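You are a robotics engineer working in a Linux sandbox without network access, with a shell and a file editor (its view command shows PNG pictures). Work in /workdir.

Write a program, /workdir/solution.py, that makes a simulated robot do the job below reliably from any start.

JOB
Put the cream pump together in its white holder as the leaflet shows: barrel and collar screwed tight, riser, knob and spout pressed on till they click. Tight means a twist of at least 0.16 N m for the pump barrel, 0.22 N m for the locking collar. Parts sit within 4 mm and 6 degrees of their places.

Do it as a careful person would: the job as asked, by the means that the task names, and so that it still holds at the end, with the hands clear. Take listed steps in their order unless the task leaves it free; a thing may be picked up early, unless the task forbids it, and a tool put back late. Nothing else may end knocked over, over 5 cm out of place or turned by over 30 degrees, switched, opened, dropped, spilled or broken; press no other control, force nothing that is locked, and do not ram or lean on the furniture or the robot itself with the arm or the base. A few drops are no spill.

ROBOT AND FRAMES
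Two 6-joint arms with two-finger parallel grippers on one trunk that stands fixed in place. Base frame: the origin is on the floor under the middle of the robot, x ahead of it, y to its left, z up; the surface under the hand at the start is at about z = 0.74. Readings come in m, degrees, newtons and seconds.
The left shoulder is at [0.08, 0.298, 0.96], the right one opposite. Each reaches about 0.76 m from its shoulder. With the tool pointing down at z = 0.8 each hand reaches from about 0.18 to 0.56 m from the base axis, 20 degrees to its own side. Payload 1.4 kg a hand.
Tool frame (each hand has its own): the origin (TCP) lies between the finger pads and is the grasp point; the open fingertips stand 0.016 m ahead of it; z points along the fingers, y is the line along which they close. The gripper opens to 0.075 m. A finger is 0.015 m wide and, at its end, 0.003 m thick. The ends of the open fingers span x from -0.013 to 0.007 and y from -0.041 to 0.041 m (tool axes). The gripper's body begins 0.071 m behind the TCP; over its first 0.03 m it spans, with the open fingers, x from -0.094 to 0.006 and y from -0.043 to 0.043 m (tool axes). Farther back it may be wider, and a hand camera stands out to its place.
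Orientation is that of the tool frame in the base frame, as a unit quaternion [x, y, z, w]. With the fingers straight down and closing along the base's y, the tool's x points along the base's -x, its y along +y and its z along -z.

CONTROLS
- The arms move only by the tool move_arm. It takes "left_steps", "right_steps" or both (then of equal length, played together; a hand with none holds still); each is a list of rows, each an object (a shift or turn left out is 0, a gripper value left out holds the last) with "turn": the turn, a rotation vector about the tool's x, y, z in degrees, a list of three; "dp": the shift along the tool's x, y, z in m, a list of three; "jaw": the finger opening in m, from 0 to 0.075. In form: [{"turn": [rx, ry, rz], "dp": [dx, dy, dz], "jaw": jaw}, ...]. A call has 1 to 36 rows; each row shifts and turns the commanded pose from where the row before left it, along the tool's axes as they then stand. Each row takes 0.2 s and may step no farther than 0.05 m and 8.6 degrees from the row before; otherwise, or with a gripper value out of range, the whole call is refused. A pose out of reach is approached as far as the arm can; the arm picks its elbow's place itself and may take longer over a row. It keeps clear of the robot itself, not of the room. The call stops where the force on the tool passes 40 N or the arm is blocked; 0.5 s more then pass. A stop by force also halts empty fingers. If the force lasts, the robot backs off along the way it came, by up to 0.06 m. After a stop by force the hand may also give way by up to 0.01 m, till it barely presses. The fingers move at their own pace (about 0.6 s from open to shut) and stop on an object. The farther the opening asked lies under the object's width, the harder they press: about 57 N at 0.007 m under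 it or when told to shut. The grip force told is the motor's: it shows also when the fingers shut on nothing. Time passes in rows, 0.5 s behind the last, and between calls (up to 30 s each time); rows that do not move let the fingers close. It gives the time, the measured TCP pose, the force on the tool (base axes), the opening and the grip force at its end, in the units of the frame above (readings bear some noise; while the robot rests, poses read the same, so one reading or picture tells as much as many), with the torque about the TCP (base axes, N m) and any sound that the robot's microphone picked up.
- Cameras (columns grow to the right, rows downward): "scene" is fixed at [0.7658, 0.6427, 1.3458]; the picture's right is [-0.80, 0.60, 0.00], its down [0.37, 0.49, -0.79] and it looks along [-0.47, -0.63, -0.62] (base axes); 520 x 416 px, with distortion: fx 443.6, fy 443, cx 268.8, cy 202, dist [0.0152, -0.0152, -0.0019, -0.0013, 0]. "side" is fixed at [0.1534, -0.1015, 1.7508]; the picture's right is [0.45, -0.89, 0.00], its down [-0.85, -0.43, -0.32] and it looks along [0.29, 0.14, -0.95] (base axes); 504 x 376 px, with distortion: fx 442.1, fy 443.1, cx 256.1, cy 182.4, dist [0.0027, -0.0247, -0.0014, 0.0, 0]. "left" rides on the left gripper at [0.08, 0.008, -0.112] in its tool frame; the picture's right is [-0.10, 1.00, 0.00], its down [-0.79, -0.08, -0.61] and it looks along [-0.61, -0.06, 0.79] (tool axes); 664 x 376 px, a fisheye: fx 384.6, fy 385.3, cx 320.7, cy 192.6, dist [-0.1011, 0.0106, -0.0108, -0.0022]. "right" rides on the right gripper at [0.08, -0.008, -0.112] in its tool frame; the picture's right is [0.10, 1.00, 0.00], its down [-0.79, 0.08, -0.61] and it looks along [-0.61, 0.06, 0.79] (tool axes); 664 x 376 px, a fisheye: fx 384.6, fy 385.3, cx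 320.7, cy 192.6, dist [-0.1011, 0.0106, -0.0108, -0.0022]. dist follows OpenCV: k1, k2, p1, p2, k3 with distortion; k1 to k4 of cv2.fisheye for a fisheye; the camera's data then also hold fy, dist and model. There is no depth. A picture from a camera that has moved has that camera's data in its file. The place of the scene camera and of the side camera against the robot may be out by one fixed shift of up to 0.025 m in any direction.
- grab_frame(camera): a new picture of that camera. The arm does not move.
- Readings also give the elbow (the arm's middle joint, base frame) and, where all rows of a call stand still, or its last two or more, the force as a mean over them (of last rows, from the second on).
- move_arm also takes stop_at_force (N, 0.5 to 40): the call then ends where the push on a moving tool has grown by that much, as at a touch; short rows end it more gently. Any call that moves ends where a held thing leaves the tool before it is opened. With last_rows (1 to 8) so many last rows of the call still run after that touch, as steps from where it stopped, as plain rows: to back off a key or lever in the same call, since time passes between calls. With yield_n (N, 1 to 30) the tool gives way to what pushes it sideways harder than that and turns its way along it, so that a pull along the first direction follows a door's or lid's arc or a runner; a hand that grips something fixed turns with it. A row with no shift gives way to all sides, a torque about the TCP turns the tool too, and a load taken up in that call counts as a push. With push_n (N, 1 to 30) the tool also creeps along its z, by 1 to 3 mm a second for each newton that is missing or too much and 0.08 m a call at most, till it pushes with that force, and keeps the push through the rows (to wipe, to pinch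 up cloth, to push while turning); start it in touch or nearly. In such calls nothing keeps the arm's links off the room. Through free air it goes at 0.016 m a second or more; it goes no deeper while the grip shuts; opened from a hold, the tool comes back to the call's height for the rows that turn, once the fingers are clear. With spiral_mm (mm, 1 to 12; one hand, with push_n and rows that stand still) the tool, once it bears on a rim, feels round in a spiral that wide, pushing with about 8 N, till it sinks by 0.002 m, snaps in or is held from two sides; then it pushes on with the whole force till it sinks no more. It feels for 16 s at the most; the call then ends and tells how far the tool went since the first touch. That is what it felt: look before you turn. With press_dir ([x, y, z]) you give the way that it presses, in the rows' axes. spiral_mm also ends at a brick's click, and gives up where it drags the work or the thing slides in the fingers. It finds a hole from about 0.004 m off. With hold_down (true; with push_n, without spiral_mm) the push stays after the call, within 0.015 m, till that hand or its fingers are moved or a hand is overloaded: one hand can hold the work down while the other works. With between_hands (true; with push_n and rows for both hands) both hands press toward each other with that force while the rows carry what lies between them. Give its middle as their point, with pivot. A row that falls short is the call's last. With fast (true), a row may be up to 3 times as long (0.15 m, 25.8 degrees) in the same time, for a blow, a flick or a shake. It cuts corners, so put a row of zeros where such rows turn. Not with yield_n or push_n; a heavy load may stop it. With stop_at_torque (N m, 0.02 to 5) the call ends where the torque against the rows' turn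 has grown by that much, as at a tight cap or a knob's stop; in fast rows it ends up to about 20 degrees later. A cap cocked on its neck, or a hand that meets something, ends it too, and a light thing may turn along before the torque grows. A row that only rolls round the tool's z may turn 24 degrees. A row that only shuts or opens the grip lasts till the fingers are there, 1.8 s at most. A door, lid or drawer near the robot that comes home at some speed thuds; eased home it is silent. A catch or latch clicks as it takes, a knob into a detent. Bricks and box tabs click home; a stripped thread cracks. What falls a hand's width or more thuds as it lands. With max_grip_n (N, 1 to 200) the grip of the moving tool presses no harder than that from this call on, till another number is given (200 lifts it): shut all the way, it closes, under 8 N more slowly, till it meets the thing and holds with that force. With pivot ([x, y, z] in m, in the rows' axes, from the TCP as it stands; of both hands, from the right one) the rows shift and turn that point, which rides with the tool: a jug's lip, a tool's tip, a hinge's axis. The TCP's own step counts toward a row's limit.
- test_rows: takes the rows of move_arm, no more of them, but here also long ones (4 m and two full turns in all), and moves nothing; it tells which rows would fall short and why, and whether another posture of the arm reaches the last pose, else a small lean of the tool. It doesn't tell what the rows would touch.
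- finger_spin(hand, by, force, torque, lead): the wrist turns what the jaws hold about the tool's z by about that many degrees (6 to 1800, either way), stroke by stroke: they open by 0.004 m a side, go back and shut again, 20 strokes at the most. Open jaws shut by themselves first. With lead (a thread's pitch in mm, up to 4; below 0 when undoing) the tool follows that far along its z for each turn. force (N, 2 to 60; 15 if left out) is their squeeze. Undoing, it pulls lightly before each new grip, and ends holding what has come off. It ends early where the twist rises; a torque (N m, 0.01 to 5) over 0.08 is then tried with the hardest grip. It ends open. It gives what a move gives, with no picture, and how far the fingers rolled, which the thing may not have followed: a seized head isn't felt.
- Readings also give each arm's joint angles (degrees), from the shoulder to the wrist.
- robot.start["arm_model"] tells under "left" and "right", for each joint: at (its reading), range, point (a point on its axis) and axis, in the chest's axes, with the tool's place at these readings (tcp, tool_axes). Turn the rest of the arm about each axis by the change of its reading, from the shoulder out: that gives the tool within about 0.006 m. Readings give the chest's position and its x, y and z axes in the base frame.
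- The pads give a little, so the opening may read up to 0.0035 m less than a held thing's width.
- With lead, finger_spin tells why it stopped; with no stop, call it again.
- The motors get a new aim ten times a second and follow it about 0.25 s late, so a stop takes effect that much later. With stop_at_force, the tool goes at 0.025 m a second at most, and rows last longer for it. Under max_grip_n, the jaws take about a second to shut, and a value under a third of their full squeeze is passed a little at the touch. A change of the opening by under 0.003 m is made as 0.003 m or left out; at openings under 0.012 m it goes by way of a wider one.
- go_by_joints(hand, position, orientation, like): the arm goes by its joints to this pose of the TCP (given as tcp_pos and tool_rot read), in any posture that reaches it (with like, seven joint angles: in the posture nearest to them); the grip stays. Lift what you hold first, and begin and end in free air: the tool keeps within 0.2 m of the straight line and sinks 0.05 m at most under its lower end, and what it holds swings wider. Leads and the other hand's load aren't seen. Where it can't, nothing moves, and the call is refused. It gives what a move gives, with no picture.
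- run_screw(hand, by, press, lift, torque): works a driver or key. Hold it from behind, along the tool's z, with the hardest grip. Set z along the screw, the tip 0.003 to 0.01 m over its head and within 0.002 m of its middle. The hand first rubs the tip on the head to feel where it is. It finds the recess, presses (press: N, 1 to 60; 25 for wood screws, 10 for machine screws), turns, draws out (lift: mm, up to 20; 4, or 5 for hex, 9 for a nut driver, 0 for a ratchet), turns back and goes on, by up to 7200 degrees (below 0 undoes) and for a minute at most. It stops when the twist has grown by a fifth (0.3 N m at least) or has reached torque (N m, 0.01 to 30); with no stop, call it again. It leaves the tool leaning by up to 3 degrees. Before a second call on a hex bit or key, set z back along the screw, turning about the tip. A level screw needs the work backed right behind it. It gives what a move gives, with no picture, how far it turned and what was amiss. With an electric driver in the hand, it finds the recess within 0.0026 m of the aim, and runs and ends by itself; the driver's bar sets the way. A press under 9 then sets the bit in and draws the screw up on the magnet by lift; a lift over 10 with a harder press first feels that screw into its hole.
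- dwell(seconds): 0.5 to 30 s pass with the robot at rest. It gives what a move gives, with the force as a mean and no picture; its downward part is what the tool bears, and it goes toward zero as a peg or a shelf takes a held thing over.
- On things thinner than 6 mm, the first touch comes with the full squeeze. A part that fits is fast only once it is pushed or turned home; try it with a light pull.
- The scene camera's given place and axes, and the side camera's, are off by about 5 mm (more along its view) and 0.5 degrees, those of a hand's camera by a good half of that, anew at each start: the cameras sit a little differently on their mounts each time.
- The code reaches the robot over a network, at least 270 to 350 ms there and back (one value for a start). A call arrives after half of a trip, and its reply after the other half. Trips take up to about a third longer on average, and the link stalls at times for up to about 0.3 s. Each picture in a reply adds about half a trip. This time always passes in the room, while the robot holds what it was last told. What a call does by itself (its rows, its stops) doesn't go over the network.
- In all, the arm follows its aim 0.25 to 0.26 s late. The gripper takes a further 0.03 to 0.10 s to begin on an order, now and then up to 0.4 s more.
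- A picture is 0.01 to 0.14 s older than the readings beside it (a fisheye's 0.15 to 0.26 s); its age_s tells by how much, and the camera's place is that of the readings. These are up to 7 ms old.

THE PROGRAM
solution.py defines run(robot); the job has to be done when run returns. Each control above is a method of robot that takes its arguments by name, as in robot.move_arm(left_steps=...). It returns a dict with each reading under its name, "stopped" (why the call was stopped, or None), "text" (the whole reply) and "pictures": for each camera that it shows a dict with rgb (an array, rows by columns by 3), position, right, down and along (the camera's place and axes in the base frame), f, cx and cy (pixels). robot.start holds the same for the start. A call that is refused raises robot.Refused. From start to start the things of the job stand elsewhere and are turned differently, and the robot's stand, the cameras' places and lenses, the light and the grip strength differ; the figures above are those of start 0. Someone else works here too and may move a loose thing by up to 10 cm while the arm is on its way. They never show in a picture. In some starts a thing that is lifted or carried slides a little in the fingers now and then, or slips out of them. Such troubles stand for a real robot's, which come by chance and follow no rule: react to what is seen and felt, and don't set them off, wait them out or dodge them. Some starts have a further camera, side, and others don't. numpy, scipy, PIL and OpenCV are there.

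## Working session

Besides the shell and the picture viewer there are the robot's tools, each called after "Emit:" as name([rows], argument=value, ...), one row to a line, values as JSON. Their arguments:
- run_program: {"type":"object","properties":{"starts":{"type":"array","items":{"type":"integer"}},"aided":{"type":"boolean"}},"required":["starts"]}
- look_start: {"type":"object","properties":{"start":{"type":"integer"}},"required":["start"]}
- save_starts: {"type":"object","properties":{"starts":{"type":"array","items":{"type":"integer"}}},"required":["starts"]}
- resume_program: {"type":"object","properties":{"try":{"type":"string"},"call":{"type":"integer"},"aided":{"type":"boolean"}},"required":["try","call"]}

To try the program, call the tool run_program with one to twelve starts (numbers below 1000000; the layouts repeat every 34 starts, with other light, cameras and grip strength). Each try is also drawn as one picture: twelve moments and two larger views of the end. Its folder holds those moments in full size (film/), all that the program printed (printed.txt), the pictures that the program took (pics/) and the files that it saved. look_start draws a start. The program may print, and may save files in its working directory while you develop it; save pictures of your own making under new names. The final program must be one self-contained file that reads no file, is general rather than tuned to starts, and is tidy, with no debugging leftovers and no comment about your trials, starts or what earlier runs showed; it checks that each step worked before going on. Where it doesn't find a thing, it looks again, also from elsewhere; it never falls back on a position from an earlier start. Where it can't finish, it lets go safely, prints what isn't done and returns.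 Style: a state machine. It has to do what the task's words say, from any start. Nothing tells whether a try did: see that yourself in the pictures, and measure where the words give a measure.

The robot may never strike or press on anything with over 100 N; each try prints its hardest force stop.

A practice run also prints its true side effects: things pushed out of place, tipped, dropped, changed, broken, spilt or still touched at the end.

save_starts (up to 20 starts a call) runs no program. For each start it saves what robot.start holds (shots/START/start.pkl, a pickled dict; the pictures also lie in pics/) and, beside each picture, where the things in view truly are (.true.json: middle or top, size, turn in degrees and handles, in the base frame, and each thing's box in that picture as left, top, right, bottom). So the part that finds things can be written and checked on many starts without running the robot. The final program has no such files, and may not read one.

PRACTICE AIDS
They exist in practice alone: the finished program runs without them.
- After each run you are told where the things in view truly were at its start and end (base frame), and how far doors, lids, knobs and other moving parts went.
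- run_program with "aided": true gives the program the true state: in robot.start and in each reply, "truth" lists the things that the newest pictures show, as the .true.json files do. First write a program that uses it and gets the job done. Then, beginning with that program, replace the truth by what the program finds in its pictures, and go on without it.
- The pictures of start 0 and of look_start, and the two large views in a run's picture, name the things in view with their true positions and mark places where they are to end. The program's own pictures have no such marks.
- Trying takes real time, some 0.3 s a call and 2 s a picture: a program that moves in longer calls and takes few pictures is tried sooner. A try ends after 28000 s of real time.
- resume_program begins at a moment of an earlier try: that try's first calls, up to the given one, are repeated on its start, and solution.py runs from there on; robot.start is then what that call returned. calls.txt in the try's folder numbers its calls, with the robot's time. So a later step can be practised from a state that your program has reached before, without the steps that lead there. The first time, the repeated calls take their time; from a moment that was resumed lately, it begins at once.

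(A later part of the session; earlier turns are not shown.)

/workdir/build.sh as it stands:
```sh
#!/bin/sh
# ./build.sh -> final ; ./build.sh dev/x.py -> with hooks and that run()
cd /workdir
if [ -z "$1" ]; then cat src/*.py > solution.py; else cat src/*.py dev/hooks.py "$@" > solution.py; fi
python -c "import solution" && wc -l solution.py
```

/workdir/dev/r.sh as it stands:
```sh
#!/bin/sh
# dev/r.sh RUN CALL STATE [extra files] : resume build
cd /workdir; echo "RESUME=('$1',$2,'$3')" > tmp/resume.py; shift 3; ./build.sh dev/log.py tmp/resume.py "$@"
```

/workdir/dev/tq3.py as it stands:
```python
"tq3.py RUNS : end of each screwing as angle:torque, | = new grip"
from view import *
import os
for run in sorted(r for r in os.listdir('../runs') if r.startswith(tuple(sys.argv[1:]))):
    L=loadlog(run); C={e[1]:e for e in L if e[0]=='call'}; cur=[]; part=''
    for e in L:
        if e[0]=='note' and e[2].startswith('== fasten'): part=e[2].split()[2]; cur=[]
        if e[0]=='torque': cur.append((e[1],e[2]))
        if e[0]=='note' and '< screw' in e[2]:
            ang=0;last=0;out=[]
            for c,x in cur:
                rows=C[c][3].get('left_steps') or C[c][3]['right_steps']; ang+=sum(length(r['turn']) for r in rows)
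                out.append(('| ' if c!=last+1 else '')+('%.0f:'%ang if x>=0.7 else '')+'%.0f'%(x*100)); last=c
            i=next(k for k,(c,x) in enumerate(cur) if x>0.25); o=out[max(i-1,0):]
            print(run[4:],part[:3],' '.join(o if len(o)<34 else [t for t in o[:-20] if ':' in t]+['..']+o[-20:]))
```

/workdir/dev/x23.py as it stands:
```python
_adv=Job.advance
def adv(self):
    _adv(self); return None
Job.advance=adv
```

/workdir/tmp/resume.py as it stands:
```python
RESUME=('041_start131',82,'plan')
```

Emit:
resume_program(try="041_start131", call=82)

```text
start 131: the program ran to its end; ended at 289 s after 61 calls; force stops 0; side effects: none; picture: runs/050_start131/film.png
truly, at the start (base frame, m): valve body middle [0.437, 0.408, 0.767], turned -119.0 degrees; valve ball middle [0.628, 0.19, 0.747], turned -167.0 degrees; valve ball middle [0.524, 0.245, 0.755], turned 34.0 degrees; return spring middle [0.417, 0.215, 0.775], turned 10.0 degrees; pump plunger middle [0.382, 0.27, 0.785], turned 33.0 degrees; cover plate middle [0.533, -0.193, 0.754], turned 20.0 degrees; pump barrel middle [0.367, 0.129, 0.764], turned -161.0 degrees; riser tube middle [0.527, -0.285, 0.808], turned -94.0 degrees; locking collar middle [0.365, -0.364, 0.757], turned -54.0 degrees; pump knob middle [0.621, -0.072, 0.752], turned -82.0 degrees; pump spout middle [0.522, -0.36, 0.779], turned -94.0 degrees; drying board middle [0.462, 0.254, 0.752], turned -109.0 degrees; drying board middle [0.477, -0.282, 0.76], turned -94.0 degrees; yellow price ticket middle [0.5, -0.729, 0.77], turned -90.0 degrees; green plug middle [0.35, 0.558, 0.747], turned -90.0 degrees; red plug middle [0.434, 0.558, 0.747], turned -90.0 degrees
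truly, at the end (base frame, m): valve body middle [0.537, 0.002, 0.768], turned -90.0 degrees; valve ball middle [0.628, 0.19, 0.747], turned -167.0 degrees; valve ball middle [0.537, 0.03, 0.769], turned 58.0 degrees; return spring middle [0.418, 0.215, 0.775], turned 10.0 degrees; pump plunger middle [0.382, 0.27, 0.785], turned 33.0 degrees; cover plate middle [0.533, -0.193, 0.754], turned 20.0 degrees; pump barrel middle [0.367, 0.129, 0.764], turned -162.0 degrees; riser tube middle [0.527, -0.285, 0.808], turned -94.0 degrees; locking collar middle [0.365, -0.364, 0.757], turned -54.0 degrees; pump knob middle [0.621, -0.072, 0.752], turned -82.0 degrees; pump spout middle [0.522, -0.36, 0.779], turned -94.0 degrees; leaflet middle [0.788, -0.038, 0.873], turned -100.0 degrees; drying board middle [0.477, -0.282, 0.76], turned -94.0 degrees; drying board middle [0.462, 0.254, 0.752], turned -109.0 degrees; yellow price ticket middle [0.5, -0.729, 0.77], turned -90.0 degrees
143 The first ball is in place.
```

```bash
cd /workdir/dev && python tq3.py 049; grep -E "grip|look|SEEN" ../runs/050_start131/notes.txt | cut -c1-130 | head -24
```

```text
start103 col 975:77 1082:74 .. 16 14 28 15 21 22 25 30 22 33 36 44 49 57 62 66 1145:74 | 37 66 1151:71
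85     look l 
92     look l first ball 0.74/12 first ball [529. 248. 755.] t0 y0
104   < grip strain [-0.3 -0.8  5.6] F [ 0.  1. 12.] gap 13.0 off [ 0.   0.2  0.2  6.7  0.  -3.2]
106     look l first ball 0.49/11 [  -0.3 -159.3    0.    -0.9   -0.    26.5]
108     look l first ball 0.44/11 [  -0.4 -159.8    0.2   -2.5    0.1   26.9]
118     look l 
120     look l 
123     look l first ball 0.54/10 first ball [442. 315. 753.] t0 y0
125     look l first ball 0.58/12 first ball [443. 315. 753.] t0 y0
126   < grip strain [-0.4 -1.  -0.1] F [-3. -0.  2.] gap 12.2 off [-0.  -0.  -0.1 -0.5  0.5 -0.9]
128     look l first ball 0.40/9 [ -57.9 -140.1   15.5    4.5    0.    20.1]
128     NOT SEEN
130     look l first ball 0.58/9 [ -57.9 -140.    15.4    4.7   -0.2   19.4]
131     look l body 0.63/83 first ball 0.58/9 [ -0.4  -0.9 104.1 -24.6   2.   57.9]
135     look l body 0.61/83 first ball 0.45/9 [  0.   -0.3 104.4 -27.6   0.7  38.4]
143     look l body 0.72/94 body [540.   5. 769.] t0 y-90
```

```bash
cd /workdir && ./build.sh dev/log.py && cp -r src tmp/src_051
```

```text
2678 solution.py
```

Emit:
run_program(starts=[108,109,110,112,113,114,115,122,123,125,130,132])

```text
start 108: the program did not end by itself; ended at 304 s after 148 calls; force stops 0; side effects: none; picture: runs/051_start108/film.png
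truly, at the start (base frame, m): valve body middle [0.373, 0.248, 0.768], turned 99.0 degrees; valve ball middle [0.517, -0.005, 0.747], turned 58.0 degrees; valve ball middle [0.453, 0.293, 0.747], turned 63.0 degrees; return spring middle [0.58, -0.101, 0.767], turned -95.0 degrees; pump plunger middle [0.549, 0.261, 0.777], turned 114.0 degrees; cover plate middle [0.55, -0.387, 0.746], turned 108.0 degrees; pump barrel middle [0.214, 0.044, 0.761], turned 17.0 degrees; riser tube middle [0.424, -0.325, 0.808], turned -97.0 degrees; locking collar middle [0.353, -0.323, 0.758], turned 39.0 degrees; pump knob middle [0.363, -0.49, 0.752], turned 65.0 degrees; pump spout middle [0.416, -0.4, 0.779], turned -97.0 degrees; drying board middle [0.398, 0.145, 0.752], turned -90.0 degrees; drying board middle [0.374, -0.32, 0.76], turned -97.0 degrees; red plug middle [0.334, 0.458, 0.747], turned -90.0 degrees; green plug middle [0.25, 0.458, 0.747], turned -90.0 degrees
truly, at the end (base frame, m): valve body middle [0.438, -0.099, 0.768], turned -90.0 degrees; valve ball middle [0.438, -0.135, 0.763], turned 119.0 degrees; valve ball middle [0.439, -0.071, 0.769], turned -11.0 degrees; return spring middle [0.58, -0.101, 0.767], turned -95.0 degrees; pump plunger middle [0.549, 0.261, 0.777], turned 114.0 degrees; cover plate middle [0.55, -0.387, 0.746], turned 108.0 degrees; pump barrel middle [0.214, 0.044, 0.761], turned 17.0 degrees; riser tube middle [0.424, -0.325, 0.808], turned -97.0 degrees; locking collar middle [0.353, -0.323, 0.758], turned 39.0 degrees; pump knob middle [0.363, -0.49, 0.752], turned 65.0 degrees; pump spout middle [0.416, -0.4, 0.779], turned -97.0 degrees; drying board middle [0.374, -0.32, 0.76], turned -97.0 degrees; green plug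 middle [0.25, 0.458, 0.747], turned -90.0 degrees; drying board middle [0.398, 0.145, 0.752], turned -90.0 degrees; blue plug middle [0.292, 0.528, 0.747], turned -90.0 degrees; red plug middle [0.334, 0.458, 0.747], turned -90.0 degrees
79 The body is in place.
113 The first ball is in place.
148 The second ball is in place.

start 109: the program ran to its end; ended at 1420 s after 754 calls; force stops 0; side effects: none; picture: runs/051_start109/film.png
truly, at the start (base frame, m): valve body middle [0.298, 0.166, 0.76], turned 93.0 degrees; valve ball middle [0.411, 0.109, 0.755], turned -117.0 degrees; valve ball middle [0.393, 0.19, 0.755], turned 60.0 degrees; return spring middle [0.321, 0.056, 0.752], turned -91.0 degrees; pump plunger middle [0.391, 0.314, 0.777], turned 126.0 degrees; cover plate middle [0.42, -0.252, 0.754], turned -46.0 degrees; pump barrel middle [0.347, -0.099, 0.76], turned 24.0 degrees; riser tube middle [0.534, -0.342, 0.808], turned -102.0 degrees; locking collar middle [0.607, -0.124, 0.75], turned 81.0 degrees; pump knob middle [0.523, -0.274, 0.76], turned -89.0 degrees; pump spout middle [0.519, -0.415, 0.779], turned -102.0 degrees; drying board middle [0.455, 0.145, 0.752], turned -91.0 degrees; drying board middle [0.485, -0.331, 0.76], turned -102.0 degrees; green plug middle [0.3, 0.458, 0.747], turned -90.0 degrees; red plug middle [0.384, 0.458, 0.747], turned -90.0 degrees
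truly, at the end (base frame, m): valve body middle [0.488, -0.099, 0.768], turned -90.0 degrees; valve ball middle [0.489, -0.134, 0.763], turned -145.0 degrees; valve ball middle [0.488, -0.07, 0.769], turned -139.0 degrees; return spring middle [0.489, -0.07, 0.805], turned 153.0 degrees; pump plunger middle [0.489, -0.069, 0.87], turned 127.0 degrees; cover plate middle [0.488, -0.101, 0.851], turned -91.0 degrees; pump barrel middle [0.489, -0.07, 0.819], turned 180.0 degrees; riser tube middle [0.488, -0.134, 0.835], turned -80.0 degrees; locking collar middle [0.489, -0.07, 0.867], turned 44.0 degrees; pump knob middle [0.489, -0.069, 0.91], turned -33.0 degrees; pump spout middle [0.464, -0.134, 0.897], turned -90.0 degrees; green plug middle [0.3, 0.458, 0.747], turned -90.0 degrees; blue plug middle [0.342, 0.528, 0.747], turned -90.0 degrees; red plug middle [0.384, 0.458, 0.747], turned -90.0 degrees; yellow plug middle [0.426, 0.528, 0.747], turned -90.0 degrees; drying board middle [0.485, -0.331, 0.76], turned -102.0 degrees
75 The body is in place.
102 The first ball is in place.
133 The second ball is in place.
282 The barrel is in place.
325 The riser is in place.
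366 The spring is in place.
404 The plunger is in place.
471 The cover is in place.
643 The collar is in place.
699 The knob is in place.
752 The spout is in place.
754 The pump is together.

start 110: the program ran to its end; ended at 1649 s after 966 calls; force stops 0; side effects: none; picture: runs/051_start110/film.png
truly, at the start (base frame, m): valve body middle [0.517, 0.389, 0.76], turned 36.0 degrees; valve ball middle [0.214, 0.234, 0.747], turned 22.0 degrees; valve ball middle [0.399, -0.014, 0.755], turned -93.0 degrees; return spring middle [0.285, -0.02, 0.767], turned 162.0 degrees; pump plunger middle [0.219, 0.286, 0.75], turned -105.0 degrees; cover plate middle [0.327, -0.206, 0.751], turned -147.0 degrees; pump barrel middle [0.501, 0.101, 0.764], turned -73.0 degrees; riser tube middle [0.443, -0.319, 0.808], turned -84.0 degrees; locking collar middle [0.484, -0.255, 0.758], turned 147.0 degrees; pump knob middle [0.35, -0.296, 0.76], turned 28.0 degrees; pump spout middle [0.451, -0.393, 0.779], turned -84.0 degrees; drying board middle [0.372, 0.182, 0.752], turned -95.0 degrees; drying board middle [0.393, -0.324, 0.76], turned -84.0 degrees; leaflet middle [0.674, -0.025, 0.873], turned -87.0 degrees; red plug middle [0.284, 0.508, 0.747], turned -90.0 degrees; green plug middle [0.2, 0.508, 0.747], turned -90.0 degrees
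truly, at the end (base frame, m): valve body middle [0.388, -0.049, 0.768], turned -90.0 degrees; valve ball middle [0.389, -0.083, 0.763], turned -127.0 degrees; valve ball middle [0.389, -0.02, 0.769], turned 155.0 degrees; return spring middle [0.387, -0.02, 0.805], turned 103.0 degrees; pump plunger middle [0.389, -0.019, 0.87], turned 123.0 degrees; cover plate middle [0.388, -0.05, 0.851], turned -92.0 degrees; pump barrel middle [0.388, -0.02, 0.819], turned -108.0 degrees; riser tube middle [0.388, -0.084, 0.835], turned -76.0 degrees; locking collar middle [0.388, -0.02, 0.867], turned 100.0 degrees; pump knob middle [0.389, -0.019, 0.91], turned 144.0 degrees; pump spout middle [0.364, -0.083, 0.897], turned -91.0 degrees; green plug middle [0.2, 0.508, 0.747], turned -90.0 degrees; red plug middle [0.284, 0.508, 0.747], turned -90.0 degrees; blue plug middle [0.242, 0.578, 0.747], turned -90.0 degrees; yellow plug middle [0.326, 0.578, 0.747], turned -90.0 degrees; drying board middle [0.393, -0.324, 0.76], turned -84.0 degrees
104 The body is in place.
134 The first ball is in place.
156 The second ball is in place.
335 The barrel is in place.
382 The riser is in place.
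422 The spring is in place.
495 The plunger is in place.
597 The cover is in place.
820 Setback: the collar does not get tight.
823 Setback: the right arm was stopped.
849 The collar is in place.
911 The knob is in place.
964 The spout is in place.
966 The pump is together.

start 112: the program ran to its end; ended at 1460 s after 849 calls; force stops 0; side effects: none; picture: runs/051_start112/film.png
truly, at the start (base frame, m): valve body middle [0.305, -0.037, 0.764], turned -106.0 degrees; valve ball middle [0.224, 0.274, 0.755], turned -48.0 degrees; valve ball middle [0.372, 0.19, 0.755], turned 119.0 degrees; return spring middle [0.528, 0.353, 0.767], turned -76.0 degrees; pump plunger middle [0.207, 0.022, 0.777], turned -5.0 degrees; cover plate middle [0.6, -0.343, 0.746], turned -178.0 degrees; pump barrel middle [0.499, 0.116, 0.76], turned 72.0 degrees; riser tube middle [0.386, -0.237, 0.808], turned -86.0 degrees; locking collar middle [0.247, -0.401, 0.75], turned -154.0 degrees; pump knob middle [0.232, -0.318, 0.757], turned 19.0 degrees; pump spout middle [0.391, -0.312, 0.779], turned -86.0 degrees; drying board middle [0.336, -0.24, 0.76], turned -86.0 degrees; drying board middle [0.307, 0.277, 0.752], turned -87.0 degrees; leaflet middle [0.697, -0.02, 0.873], turned -84.0 degrees
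truly, at the end (base frame, m): valve body middle [0.388, 0.001, 0.768], turned -90.0 degrees; valve ball middle [0.388, -0.033, 0.763], turned 52.0 degrees; return spring middle [0.388, 0.032, 0.805], turned -130.0 degrees; pump plunger middle [0.388, 0.031, 0.87], turned -41.0 degrees; cover plate middle [0.388, 0.0, 0.851], turned -92.0 degrees; pump barrel middle [0.388, 0.03, 0.819], turned 107.0 degrees; riser tube middle [0.388, -0.034, 0.835], turned -48.0 degrees; locking collar middle [0.388, 0.03, 0.867], turned -31.0 degrees; pump knob middle [0.388, 0.031, 0.91], turned -47.0 degrees; pump spout middle [0.364, -0.034, 0.897], turned -90.0 degrees; red plug middle [0.284, 0.558, 0.747], turned -90.0 degrees; drying board middle [0.307, 0.277, 0.752], turned -87.0 degrees; yellow price ticket middle [0.35, -0.729, 0.77], turned -90.0 degrees; drying board middle [0.336, -0.24, 0.76], turned -86.0 degrees; lane divider middle [0.448, -0.729, 0.769], turned -90.0 degrees; green price ticket middle [0.35, -0.792, 0.77], turned -90.0 degrees
113 The body is in place.
144 The first ball is in place.
168 The second ball is in place.
322 The barrel is in place.
372 The riser is in place.
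420 The spring is in place.
465 The plunger is in place.
470 Setback: the cover is not where it was.
557 The cover is in place.
742 The collar is in place.
797 The knob is in place.
847 The spout is in place.
849 The pump is together.

start 113: the program ran to its end; ended at 1730 s after 998 calls; force stops 0; side effects: none; picture: runs/051_start113/film.png
truly, at the start (base frame, m): valve body middle [0.228, -0.122, 0.76], turned -129.0 degrees; valve ball middle [0.395, -0.069, 0.755], turned 106.0 degrees; valve ball middle [0.4, 0.186, 0.755], turned 28.0 degrees; return spring middle [0.215, 0.177, 0.767], turned 159.0 degrees; pump plunger middle [0.286, -0.062, 0.75], turned 35.0 degrees; cover plate middle [0.235, -0.418, 0.754], turned -163.0 degrees; pump barrel middle [0.22, 0.026, 0.76], turned -43.0 degrees; riser tube middle [0.393, -0.358, 0.808], turned -91.0 degrees; locking collar middle [0.522, -0.205, 0.75], turned 134.0 degrees; pump knob middle [0.608, -0.385, 0.752], turned -156.0 degrees; pump spout middle [0.392, -0.433, 0.779], turned -91.0 degrees; drying board middle [0.343, -0.356, 0.76], turned -91.0 degrees; drying board middle [0.419, 0.164, 0.752], turned -76.0 degrees; leaflet middle [0.673, -0.1, 0.873], turned -89.0 degrees
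truly, at the end (base frame, m): valve body middle [0.389, -0.098, 0.768], turned -90.0 degrees; valve ball middle [0.389, -0.07, 0.769], turned -125.0 degrees; valve ball middle [0.388, -0.133, 0.763], turned 91.0 degrees; return spring middle [0.388, -0.069, 0.805], turned -28.0 degrees; pump plunger middle [0.389, -0.069, 0.87], turned -6.0 degrees; cover plate middle [0.388, -0.1, 0.851], turned -91.0 degrees; pump barrel middle [0.389, -0.069, 0.819], turned 49.0 degrees; riser tube middle [0.389, -0.133, 0.835], turned -46.0 degrees; locking collar middle [0.389, -0.069, 0.867], turned 154.0 degrees; pump knob middle [0.389, -0.069, 0.91], turned -114.0 degrees; pump spout middle [0.364, -0.133, 0.897], turned -90.0 degrees; red plug middle [0.284, 0.458, 0.747], turned -90.0 degrees; green plug middle [0.2, 0.458, 0.747], turned -90.0 degrees; blue plug middle [0.242, 0.528, 0.747], turned -90.0 degrees; drying board middle [0.343, -0.356, 0.76], turned -91.0 degrees; drying board middle [0.419, 0.164, 0.752], turned -76.0 degrees
104 The body is in place.
137 The first ball is in place.
169 The second ball is in place.
254 Setback: the barrel slipped out of the fingers.
455 The barrel is in place.
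502 The riser is in place.
549 The spring is in place.
614 The plunger is in place.
685 The cover is in place.
842 The collar is in place.
891 The knob is in place.
996 The spout is in place.
998 The pump is together.

start 114: the program ran to its end; ended at 1700 s after 919 calls; force stops 0; side effects: none; picture: runs/051_start114/film.png
truly, at the start (base frame, m): valve body middle [0.322, 0.273, 0.766], turned -61.0 degrees; valve ball middle [0.583, 0.31, 0.747], turned 70.0 degrees; valve ball middle [0.53, 0.259, 0.755], turned 3.0 degrees; return spring middle [0.571, 0.075, 0.767], turned -87.0 degrees; pump plunger middle [0.635, 0.386, 0.777], turned -135.0 degrees; cover plate middle [0.31, -0.341, 0.751], turned 73.0 degrees; pump barrel middle [0.314, -0.029, 0.76], turned -48.0 degrees; riser tube middle [0.486, -0.254, 0.808], turned -91.0 degrees; locking collar middle [0.642, -0.331, 0.75], turned 34.0 degrees; pump knob middle [0.559, -0.116, 0.752], turned 26.0 degrees; pump spout middle [0.486, -0.329, 0.779], turned -91.0 degrees; green plug middle [0.3, 0.558, 0.747], turned -90.0 degrees; red plug middle [0.384, 0.558, 0.747], turned -90.0 degrees; blue plug middle [0.342, 0.628, 0.747], turned -90.0 degrees; yellow plug middle [0.426, 0.628, 0.747], turned -90.0 degrees; drying board middle [0.436, -0.253, 0.76], turned -91.0 degrees
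truly, at the end (base frame, m): valve body middle [0.489, 0.002, 0.768], turned -90.0 degrees; return spring middle [0.489, 0.031, 0.805], turned -79.0 degrees; pump plunger middle [0.489, 0.031, 0.87], turned -178.0 degrees; cover plate middle [0.488, 0.001, 0.851], turned -91.0 degrees; pump barrel middle [0.489, 0.031, 0.819], turned -164.0 degrees; riser tube middle [0.489, -0.033, 0.835], turned -65.0 degrees; locking collar middle [0.489, 0.031, 0.867], turned 52.0 degrees; pump knob middle [0.489, 0.031, 0.91], turned 25.0 degrees; pump spout middle [0.464, -0.034, 0.897], turned -89.0 degrees; green plug middle [0.3, 0.558, 0.747], turned -90.0 degrees; red plug middle [0.384, 0.558, 0.747], turned -90.0 degrees; blue plug middle [0.342, 0.628, 0.747], turned -90.0 degrees; yellow plug middle [0.426, 0.628, 0.747], turned -90.0 degrees; drying board middle [0.436, -0.253, 0.76], turned -91.0 degrees; yellow price ticket middle [0.45, -0.729, 0.77], turned -90.0 degrees; drying board middle [0.448, 0.245, 0.752], turned -90.0 degrees
82 The body is in place.
108 The first ball is in place.
143 The second ball is in place.
335 The barrel is in place.
386 The riser is in place.
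435 The spring is in place.
479 The plunger is in place.
582 The cover is in place.
806 The collar is in place.
868 The knob is in place.
917 The spout is in place.
919 The pump is together.

start 115: the program ran to its end; ended at 1794 s after 1009 calls; force stops 0; side effects: none; picture: runs/051_start115/film.png
truly, at the start (base frame, m): valve body middle [0.554, 0.352, 0.765], turned 101.0 degrees; valve ball middle [0.358, 0.29, 0.747], turned -177.0 degrees; valve ball middle [0.346, 0.206, 0.747], turned -81.0 degrees; return spring middle [0.64, -0.069, 0.767], turned 147.0 degrees; pump plunger middle [0.635, 0.371, 0.777], turned -137.0 degrees; cover plate middle [0.38, -0.272, 0.753], turned -3.0 degrees; pump barrel middle [0.441, -0.117, 0.76], turned -133.0 degrees; riser tube middle [0.548, -0.3, 0.808], turned -90.0 degrees; locking collar middle [0.34, -0.031, 0.75], turned -87.0 degrees; pump knob middle [0.487, -0.444, 0.752], turned -75.0 degrees; pump spout middle [0.549, -0.375, 0.779], turned -90.0 degrees; drying board middle [0.515, 0.175, 0.752], turned -84.0 degrees; drying board middle [0.498, -0.3, 0.76], turned -90.0 degrees; green plug middle [0.35, 0.508, 0.747], turned -90.0 degrees; red plug middle [0.434, 0.508, 0.747], turned -90.0 degrees; blue plug middle [0.392, 0.578, 0.747], turned -90.0 degrees
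truly, at the end (base frame, m): valve body middle [0.539, -0.048, 0.768], turned -90.0 degrees; pump plunger middle [0.539, -0.019, 0.87], turned -179.0 degrees; cover plate middle [0.539, -0.05, 0.851], turned -92.0 degrees; pump barrel middle [0.539, -0.019, 0.819], turned 74.0 degrees; riser tube middle [0.539, -0.083, 0.835], turned -72.0 degrees; locking collar middle [0.539, -0.019, 0.867], turned -162.0 degrees; pump knob middle [0.539, -0.019, 0.91], turned 6.0 degrees; pump spout middle [0.514, -0.083, 0.897], turned -90.0 degrees; green plug middle [0.35, 0.508, 0.747], turned -90.0 degrees; blue plug middle [0.392, 0.578, 0.747], turned -90.0 degrees; red plug middle [0.434, 0.508, 0.747], turned -90.0 degrees; yellow plug middle [0.476, 0.578, 0.747], turned -90.0 degrees; drying board middle [0.498, -0.3, 0.76], turned -90.0 degrees
53 Setback: the body slipped out of the fingers.
152 The body is in place.
184 The first ball is in place.
215 The second ball is in place.
410 The barrel is in place.
473 The riser is in place.
522 The spring is in place.
571 The plunger is in place.
583 Setback: the cover slipped out of the fingers.
706 The cover is in place.
877 The collar is in place.
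951 The knob is in place.
1006 The spout is in place.
1009 The pump is together.

start 122: the program ran to its end; ended at 1554 s after 828 calls; force stops 0; side effects: none; picture: runs/051_start122/film.png
truly, at the start (base frame, m): valve body middle [0.562, 0.169, 0.76], turned -76.0 degrees; valve ball middle [0.285, 0.158, 0.755], turned -122.0 degrees; valve ball middle [0.321, 0.036, 0.755], turned -174.0 degrees; return spring middle [0.475, -0.011, 0.767], turned -73.0 degrees; pump plunger middle [0.469, 0.111, 0.777], turned -171.0 degrees; cover plate middle [0.359, -0.524, 0.751], turned 30.0 degrees; pump barrel middle [0.249, 0.211, 0.768], turned -21.0 degrees; riser tube middle [0.484, -0.393, 0.808], turned -88.0 degrees; locking collar middle [0.453, -0.18, 0.754], turned 89.0 degrees; pump knob middle [0.254, -0.279, 0.752], turned 136.0 degrees; pump spout middle [0.487, -0.468, 0.779], turned -88.0 degrees; drying board middle [0.33, 0.122, 0.752], turned -90.0 degrees; drying board middle [0.434, -0.394, 0.76], turned -88.0 degrees; red plug middle [0.284, 0.408, 0.747], turned -90.0 degrees; green plug middle [0.2, 0.408, 0.747], turned -90.0 degrees; yellow plug middle [0.326, 0.478, 0.747], turned -90.0 degrees
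truly, at the end (base frame, m): valve body middle [0.388, -0.149, 0.768], turned -90.0 degrees; valve ball middle [0.389, -0.185, 0.763], turned 89.0 degrees; valve ball middle [0.389, -0.121, 0.769], turned -51.0 degrees; return spring middle [0.389, -0.12, 0.805], turned -64.0 degrees; pump plunger middle [0.389, -0.12, 0.87], turned -153.0 degrees; cover plate middle [0.388, -0.151, 0.851], turned -92.0 degrees; pump barrel middle [0.388, -0.12, 0.819], turned 103.0 degrees; riser tube middle [0.388, -0.184, 0.835], turned -63.0 degrees; locking collar middle [0.388, -0.12, 0.867], turned -103.0 degrees; pump knob middle [0.389, -0.12, 0.91], turned -83.0 degrees; pump spout middle [0.364, -0.184, 0.897], turned -90.0 degrees; blue plug middle [0.242, 0.478, 0.747], turned -90.0 degrees; green plug middle [0.2, 0.408, 0.747], turned -90.0 degrees; red plug middle [0.284, 0.408, 0.747], turned -90.0 degrees; yellow plug middle [0.326, 0.478, 0.747], turned -90.0 degrees; drying board middle [0.434, -0.394, 0.76], turned -88.0 degrees
90 The body is in place.
119 The first ball is in place.
148 The second ball is in place.
307 The barrel is in place.
348 The riser is in place.
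391 The spring is in place.
428 The plunger is in place.
499 The cover is in place.
547 Setback: no room to turn the collar.
726 The collar is in place.
783 The knob is in place.
826 The spout is in place.
828 The pump is together.

start 123: the program ran to its end; ended at 2287 s after 1376 calls; force stops 0; side effects: none; picture: runs/051_start123/film.png
truly, at the start (base frame, m): valve body middle [0.588, 0.112, 0.76], turned -25.0 degrees; valve ball middle [0.231, -0.037, 0.747], turned -35.0 degrees; valve ball middle [0.473, 0.064, 0.747], turned 178.0 degrees; return spring middle [0.308, -0.024, 0.752], turned -9.0 degrees; pump plunger middle [0.498, -0.002, 0.777], turned -65.0 degrees; cover plate middle [0.497, -0.499, 0.746], turned 81.0 degrees; pump barrel middle [0.413, 0.23, 0.768], turned -115.0 degrees; riser tube middle [0.398, -0.4, 0.808], turned -90.0 degrees; locking collar middle [0.253, -0.215, 0.75], turned -144.0 degrees; pump knob middle [0.22, -0.294, 0.752], turned 151.0 degrees; pump spout middle [0.399, -0.475, 0.779], turned -90.0 degrees; drying board middle [0.348, -0.4, 0.76], turned -90.0 degrees; drying board middle [0.332, 0.129, 0.752], turned -98.0 degrees; yellow price ticket middle [0.35, -0.879, 0.77], turned -90.0 degrees; lane divider middle [0.448, -0.879, 0.769], turned -90.0 degrees; red plug middle [0.284, 0.408, 0.747], turned -90.0 degrees
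truly, at the end (base frame, m): valve body middle [0.388, -0.149, 0.768], turned -90.0 degrees; return spring middle [0.39, -0.12, 0.805], turned -102.0 degrees; pump plunger middle [0.389, -0.119, 0.87], turned -67.0 degrees; cover plate middle [0.388, -0.15, 0.851], turned -92.0 degrees; pump barrel middle [0.388, -0.12, 0.819], turned 26.0 degrees; riser tube middle [0.388, -0.184, 0.835], turned -64.0 degrees; locking collar middle [0.388, -0.12, 0.867], turned 62.0 degrees; pump knob middle [0.389, -0.119, 0.91], turned 60.0 degrees; pump spout middle [0.363, -0.184, 0.897], turned -90.0 degrees; green plug middle [0.2, 0.408, 0.747], turned -90.0 degrees; red plug middle [0.284, 0.408, 0.747], turned -90.0 degrees; yellow plug middle [0.326, 0.478, 0.747], turned -90.0 degrees; drying board middle [0.348, -0.4, 0.76], turned -90.0 degrees; drying board middle [0.332, 0.129, 0.752], turned -98.0 degrees
75 The body is in place.
105 The first ball is in place.
136 The second ball is in place.
315 The barrel is in place.
364 The riser is in place.
525 The spring is in place.
565 The plunger is in place.
837 Setback: the cover does not go in.
841 Setback: the right hand met something.
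1060 The cover is in place.
1234 The collar is in place.
1291 The knob is in place.
1374 The spout is in place.
1376 The pump is together.

start 125: the program ran to its end; ended at 1724 s after 863 calls; force stops 0; side effects: none; picture: runs/051_start125/film.png
truly, at the start (base frame, m): valve body middle [0.405, 0.242, 0.768], turned -35.0 degrees; valve ball middle [0.581, 0.291, 0.755], turned -106.0 degrees; valve ball middle [0.566, 0.232, 0.755], turned -88.0 degrees; return spring middle [0.525, 0.023, 0.767], turned -15.0 degrees; pump plunger middle [0.297, 0.153, 0.777], turned 149.0 degrees; cover plate middle [0.266, -0.396, 0.751], turned -117.0 degrees; pump barrel middle [0.472, 0.064, 0.76], turned -53.0 degrees; riser tube middle [0.446, -0.306, 0.808], turned -92.0 degrees; locking collar middle [0.38, -0.127, 0.755], turned -169.0 degrees; pump knob middle [0.553, -0.149, 0.752], turned -91.0 degrees; pump spout middle [0.445, -0.381, 0.779], turned -92.0 degrees; drying board middle [0.489, 0.244, 0.752], turned -94.0 degrees; drying board middle [0.396, -0.304, 0.76], turned -92.0 degrees; red plug middle [0.334, 0.508, 0.747], turned -90.0 degrees; green plug middle [0.25, 0.508, 0.747], turned -90.0 degrees
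truly, at the end (base frame, m): valve body middle [0.439, -0.048, 0.768], turned -90.0 degrees; return spring middle [0.439, -0.02, 0.805], turned -3.0 degrees; pump plunger middle [0.439, -0.019, 0.87], turned 109.0 degrees; cover plate middle [0.438, -0.05, 0.851], turned -90.0 degrees; pump barrel middle [0.439, -0.019, 0.819], turned 13.0 degrees; riser tube middle [0.439, -0.083, 0.835], turned 60.0 degrees; locking collar middle [0.439, -0.019, 0.867], turned 173.0 degrees; pump knob middle [0.439, -0.019, 0.91], turned -83.0 degrees; pump spout middle [0.414, -0.084, 0.897], turned -88.0 degrees; green plug middle [0.25, 0.508, 0.747], turned -90.0 degrees; red plug middle [0.334, 0.508, 0.747], turned -90.0 degrees; blue plug middle [0.292, 0.578, 0.747], turned -90.0 degrees; yellow plug middle [0.376, 0.578, 0.747], turned -90.0 degrees; drying board middle [0.396, -0.304, 0.76], turned -92.0 degrees; yellow price ticket middle [0.4, -0.779, 0.77], turned -90.0 degrees; drying board middle [0.489, 0.244, 0.752], turned -94.0 degrees
79 The body is in place.
111 The first ball is in place.
144 The second ball is in place.
287 The barrel is in place.
304 Setback: the right hand met something.
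307 Setback: the right hand met something.
422 The riser is in place.
471 The spring is in place.
506 The plunger is in place.
593 The cover is in place.
751 The collar is in place.
812 The knob is in place.
860 The spout is in place.
863 The pump is together.

start 130: the program ran to its end; ended at 1455 s after 872 calls; force stops 0; side effects: none; picture: runs/051_start130/film.png
truly, at the start (base frame, m): valve body middle [0.595, 0.481, 0.76], turned 8.0 degrees; valve ball middle [0.402, 0.286, 0.755], turned 125.0 degrees; valve ball middle [0.394, 0.215, 0.755], turned 110.0 degrees; return spring middle [0.574, -0.018, 0.767], turned 4.0 degrees; pump plunger middle [0.578, 0.112, 0.777], turned 175.0 degrees; cover plate middle [0.364, -0.173, 0.754], turned -44.0 degrees; pump barrel middle [0.33, 0.035, 0.76], turned -170.0 degrees; riser tube middle [0.474, -0.184, 0.808], turned -86.0 degrees; locking collar middle [0.512, -0.317, 0.755], turned 40.0 degrees; pump knob middle [0.681, -0.175, 0.752], turned -44.0 degrees; pump spout middle [0.48, -0.259, 0.779], turned -86.0 degrees; drying board middle [0.424, -0.188, 0.76], turned -86.0 degrees; drying board middle [0.462, 0.27, 0.752], turned -88.0 degrees
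truly, at the end (base frame, m): valve body middle [0.489, 0.052, 0.768], turned -90.0 degrees; valve ball middle [0.488, 0.016, 0.763], turned 121.0 degrees; valve ball middle [0.488, 0.08, 0.769], turned -32.0 degrees; return spring middle [0.488, 0.082, 0.805], turned -6.0 degrees; pump plunger middle [0.489, 0.081, 0.87], turned -165.0 degrees; cover plate middle [0.488, 0.051, 0.851], turned -92.0 degrees; pump barrel middle [0.489, 0.081, 0.819], turned 122.0 degrees; riser tube middle [0.489, 0.017, 0.835], turned -101.0 degrees; locking collar middle [0.489, 0.081, 0.867], turned 158.0 degrees; pump knob middle [0.489, 0.081, 0.91], turned -21.0 degrees; pump spout middle [0.464, 0.016, 0.897], turned -89.0 degrees; green plug middle [0.3, 0.608, 0.747], turned -90.0 degrees; red plug middle [0.384, 0.608, 0.747], turned -90.0 degrees; blue plug middle [0.342, 0.678, 0.747], turned -90.0 degrees; yellow price ticket middle [0.45, -0.679, 0.77], turned -90.0 degrees; yellow plug middle [0.426, 0.678, 0.747], turned -90.0 degrees
75 The body is in place.
103 The first ball is in place.
139 The second ball is in place.
298 The barrel is in place.
352 The riser is in place.
410 The spring is in place.
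452 The plunger is in place.
515 The cover is in place.
761 The collar is in place.
823 The knob is in place.
870 The spout is in place.
872 The pump is together.

start 132: the program ran to its end; ended at 1360 s after 797 calls; force stops 0; side effects: none; picture: runs/051_start132/film.png
truly, at the start (base frame, m): valve body middle [0.301, 0.096, 0.768], turned -13.0 degrees; valve ball middle [0.499, -0.055, 0.747], turned -8.0 degrees; valve ball middle [0.322, -0.014, 0.747], turned 108.0 degrees; return spring middle [0.469, 0.198, 0.775], turned 126.0 degrees; pump plunger middle [0.372, 0.203, 0.785], turned -139.0 degrees; cover plate middle [0.34, -0.428, 0.754], turned 42.0 degrees; pump barrel middle [0.48, -0.115, 0.761], turned -27.0 degrees; riser tube middle [0.456, -0.336, 0.808], turned -101.0 degrees; locking collar middle [0.221, -0.047, 0.75], turned -46.0 degrees; pump knob middle [0.215, -0.246, 0.752], turned 24.0 degrees; pump spout middle [0.442, -0.41, 0.779], turned -101.0 degrees; drying board middle [0.362, 0.142, 0.752], turned -97.0 degrees; drying board middle [0.407, -0.326, 0.76], turned -101.0 degrees; leaflet middle [0.706, -0.145, 0.873], turned -89.0 degrees
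truly, at the end (base frame, m): valve body middle [0.388, -0.099, 0.768], turned -90.0 degrees; valve ball middle [0.388, -0.135, 0.763], turned -12.0 degrees; valve ball middle [0.389, -0.07, 0.769], turned -128.0 degrees; return spring middle [0.389, -0.07, 0.805], turned 122.0 degrees; pump plunger middle [0.389, -0.07, 0.87], turned -112.0 degrees; cover plate middle [0.388, -0.101, 0.851], turned -89.0 degrees; pump barrel middle [0.388, -0.07, 0.819], turned 166.0 degrees; riser tube middle [0.388, -0.134, 0.835], turned -86.0 degrees; locking collar middle [0.388, -0.07, 0.867], turned -19.0 degrees; pump knob middle [0.389, -0.07, 0.91], turned -66.0 degrees; pump spout middle [0.364, -0.134, 0.897], turned -90.0 degrees; green plug middle [0.2, 0.458, 0.747], turned -90.0 degrees; drying board middle [0.407, -0.326, 0.76], turned -101.0 degrees; yellow price ticket middle [0.35, -0.829, 0.77], turned -90.0 degrees; drying board middle [0.362, 0.142, 0.752], turned -97.0 degrees
79 The body is in place.
115 The first ball is in place.
147 The second ball is in place.
299 The barrel is in place.
344 The riser is in place.
384 The spring is in place.
420 The plunger is in place.
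486 The cover is in place.
671 The collar is in place.
734 The knob is in place.
795 The spout is in place.
797 The pump is together.
```

```bash
cd /workdir; ls -la runs/051_start108; cat runs/051_start108/fault.txt; tail -5 runs/051_start108/notes.txt; tail -3 runs/051_start108/calls.txt; cat runs/051_start108/printed.txt | tail; ls -la runs/034_start59; tail -3 runs/034_start59/calls.txt; tail -3 runs/034_start59/printed.txt
```

```text
total 1560
drwxr-xr-x   4 agent agent    4096 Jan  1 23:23 .
drwxr-xr-x 145 agent agent    4096 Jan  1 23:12 ..
-rw-r--r--   1 agent agent    3049 Jan  1  1970 calls.txt
-rw-r--r--   1 agent agent       0 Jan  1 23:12 fault.txt
drwxr-xr-x   2 agent agent    4096 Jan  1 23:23 film
-rw-r--r--   1 agent agent 1425870 Jan  1  1970 film.png
-rw-r--r--   1 agent agent    5610 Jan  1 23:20 notes.txt
drwxr-xr-x   2 agent agent    4096 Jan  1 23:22 pics
-rw-r--r--   1 agent agent      90 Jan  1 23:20 printed.txt
-rw-r--r--   1 agent agent  131878 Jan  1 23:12 solution.py
148     look r body 0.60/124 body [ 438. -101.  769.] t1 y-90
148   < measure True [0. 0. 0. 0. 0. 0.] strain [-1.4 -1.   0.3] F [-4. -4.  2.] gap 75.0
148 == advance second ball t=303 cpu=61 mem=379
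148 PRINT The second ball is in place.
148 == plan barrel t=303 cpu=61 mem=379
146 297.7 s move_arm
147 303.1 s move_arm
148 303.5 s grab_frame
79 The body is in place.
113 The first ball is in place.
148 The second ball is in place.
total 1556
drwxr-xr-x   4 agent agent    4096 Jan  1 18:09 .
drwxr-xr-x 145 agent agent    4096 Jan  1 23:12 ..
-rw-r--r--   1 agent agent    4901 Jan  1  1970 calls.txt
drwxr-xr-x   2 agent agent    4096 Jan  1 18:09 film
-rw-r--r--   1 agent agent 1423699 Jan  1  1970 film.png
drwxr-xr-x   2 agent agent   12288 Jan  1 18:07 pics
-rw-r--r--   1 agent agent     156 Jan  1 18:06 printed.txt
-rw-r--r--   1 agent agent  127080 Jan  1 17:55 solution.py
230 577.5 s move_arm
231 596.5 s move_arm
232 596.8 s grab_frame
123 Setback: the first ball is not on its seat.
189 The first ball is in place.
193 Setback: the second ball is not where it was.
```

```bash
cd /workdir && cat src/38_terrain.py; for d in runs/041_* runs/051_*; do awk -v d=$d '/ == /{split($0,a,"cpu="); split(a[2],b," "); if(b[1]-c>m && prev ~ /plan/){m=b[1]-c; w=prev}; c=b[1]; prev=$3" "$4; mem=$NF} END{print d,"longest plan",m,w,"cpu",c,mem}' $d/notes.txt; done
```

```text
class Terrain:
    """The height of all that stands in the way, on a grid, widened by several margins."""
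    MARGINS = (1, 2, 4, 7, 12, 20, 32)

    def __init__(self, pieces, beneath=None, widest=MARGINS[-1]):
        points = np.clip(np.vstack([carry(place, shape.skin)[:, :2] for shape, place in pieces]),
                         (0.04, -0.7), (0.86, 0.7))
        self.beneath, self.corner = beneath, (points.min(0) - 0.04).round(3)
        self.size = np.rint((points.max(0) + 0.04 - self.corner) / MM).astype(int)
        heights = np.full(self.size, TABLE, np.float32)
        for shape, place in pieces:
            self.stamp(heights, shape, place)
        kernels = [cv2.getStructuringElement(kind, (3, 3)) for kind in (cv2.MORPH_RECT, cv2.MORPH_CROSS)]
        levels = []
        for margin in range(1, widest + 1):
            heights = cv2.dilate(heights, kernels[margin % 2])
            if margin in self.MARGINS:
                levels.append(heights)
        self.levels = cv2.merge(levels).reshape(-1, len(levels))

    def cells(self, points):
        return np.clip(np.rint((points[..., :2] - self.corner) / MM).astype(int), 0, self.size - 1)

    def stamp(self, heights, shape, place):
        cells = self.cells(carry(place, shape.skin))
        low, high = np.maximum(cells.min(0) - 2, 0), np.minimum(cells.max(0) + 3, self.size)
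        coarse = 1 if shape.step < 5 * MM else 3
        grid = np.moveaxis(np.mgrid[low[0]:high[0]:coarse, low[1]:high[1]:coarse], 0, -1)
        sky = place[:3, 3] + 1000 * EZ
        floor = np.pad(grid.reshape(-1, 2) * MM + self.corner, ((0, 0), (0, 1)))
        eye, rays = carry(inverse(place), sky), (floor - sky) @ place[:3, :3] / sky[2]
        depth = np.full(len(rays), np.inf)
        for solid in shape.solids:
            enter, leave = solid.crossing(eye, rays)
            depth = np.where(enter < leave, np.minimum(depth, enter), depth)
        for cut in shape.cuts if shape in (HOLDER, COVER) else ():
            enter, leave = cut.crossing(eye, rays)
            depth = np.where(enter < leave, np.maximum(depth, leave), depth)
        tops = (sky[2] - depth).reshape(grid.shape[:2]).repeat(coarse, 0).repeat(coarse, 1)
        patch = heights[low[0]:high[0], low[1]:high[1]]
        np.maximum(patch, tops[:patch.shape[0], :patch.shape[1]], out=patch)

    def floors(self, points):
        """For each margin, the highest top within it of each point."""
        cells = self.cells(points)
        tops = self.levels.take(cells[..., 0] * self.size[1] + cells[..., 1], 0)
        return np.maximum(tops, self.beneath.floors(points)) if self.beneath else tops

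    def clearance(self, points):
        room = points[..., 2:].astype(np.float32) - self.floors(points)
        return np.minimum(room, np.float32(MM) * np.array(self.MARGINS, np.float32)).max(-1)

    def room(self, hand, postures, gap, load=None):
        """For each posture, the least clearance of the arm beyond what its parts need. `load` is
        a shape with its pose in the hand."""
        if not len(postures):
            return np.zeros(0)
        pieces = hand.pieces(postures, gap)
        tools = pieces[0][1]
        clouds = [(shape.skin, places) for shape, places in pieces]
        clouds += [(FINGERTIPS[side], tools @ shifted(y=side * gap / 2)) for side in FINGERTIPS]
        least = np.full(len(postures), np.inf)
        for points, places in clouds:
            alive = least > -3 * MM
            need = 0.05 * length(carry_all(places[:1], points)[0] - carry(tools[0], 0.01 * EZ))
            need = np.minimum(np.maximum(need - 0.025 * gap, 0), 12 * MM)
            spare = self.clearance(carry_all(places[alive], points)) - need
            least[alive] = np.minimum(least[alive], spare.min(1))
        if load:
            points = carry_all(tools @ load[1], load[0].skin)
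            least = np.minimum(least, self.clearance(points).min(1))
        return least


runs/041_start102 longest plan 2 plan barrel cpu 121 mem=338
runs/041_start103 longest plan 5 plan barrel cpu 117 mem=339
runs/041_start104 longest plan 10 plan barrel cpu 126 mem=379
runs/041_start105 longest plan 6 plan body cpu 145 mem=420
runs/041_start106 longest plan 5 plan barrel cpu 125 mem=394
runs/041_start107 longest plan 3 plan body cpu 118 mem=352
runs/041_start111 longest plan 8 plan barrel cpu 136 mem=372
runs/041_start116 longest plan 6 plan barrel cpu 121 mem=355
runs/041_start127 longest plan 5 plan barrel cpu 120 mem=351
runs/041_start129 longest plan 10 plan plunger cpu 158 mem=369
runs/041_start131 longest plan 2 plan first cpu 132 mem=377
runs/041_start133 longest plan 3 plan barrel cpu 123 mem=347
runs/051_start108 longest plan 1 plan body cpu 61 mem=379
runs/051_start109 longest plan 9 plan barrel cpu 127 mem=379
runs/051_start110 longest plan 12 plan plunger cpu 170 mem=386
runs/051_start112 longest plan 2 plan body cpu 143 mem=381
runs/051_start113 longest plan 13 plan barrel cpu 192 mem=406
runs/051_start114 longest plan 2 plan body cpu 131 mem=369
runs/051_start115 longest plan 5 plan barrel cpu 177 mem=392
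runs/051_start122 longest plan 3 plan body cpu 133 mem=344
runs/051_start123 longest plan 6 plan barrel cpu 207 mem=387
runs/051_start125 longest plan 14 plan barrel cpu 166 mem=378
runs/051_start130 longest plan 2 plan body cpu 128 mem=372
runs/051_start132 longest plan 5 plan barrel cpu 142 mem=367
```

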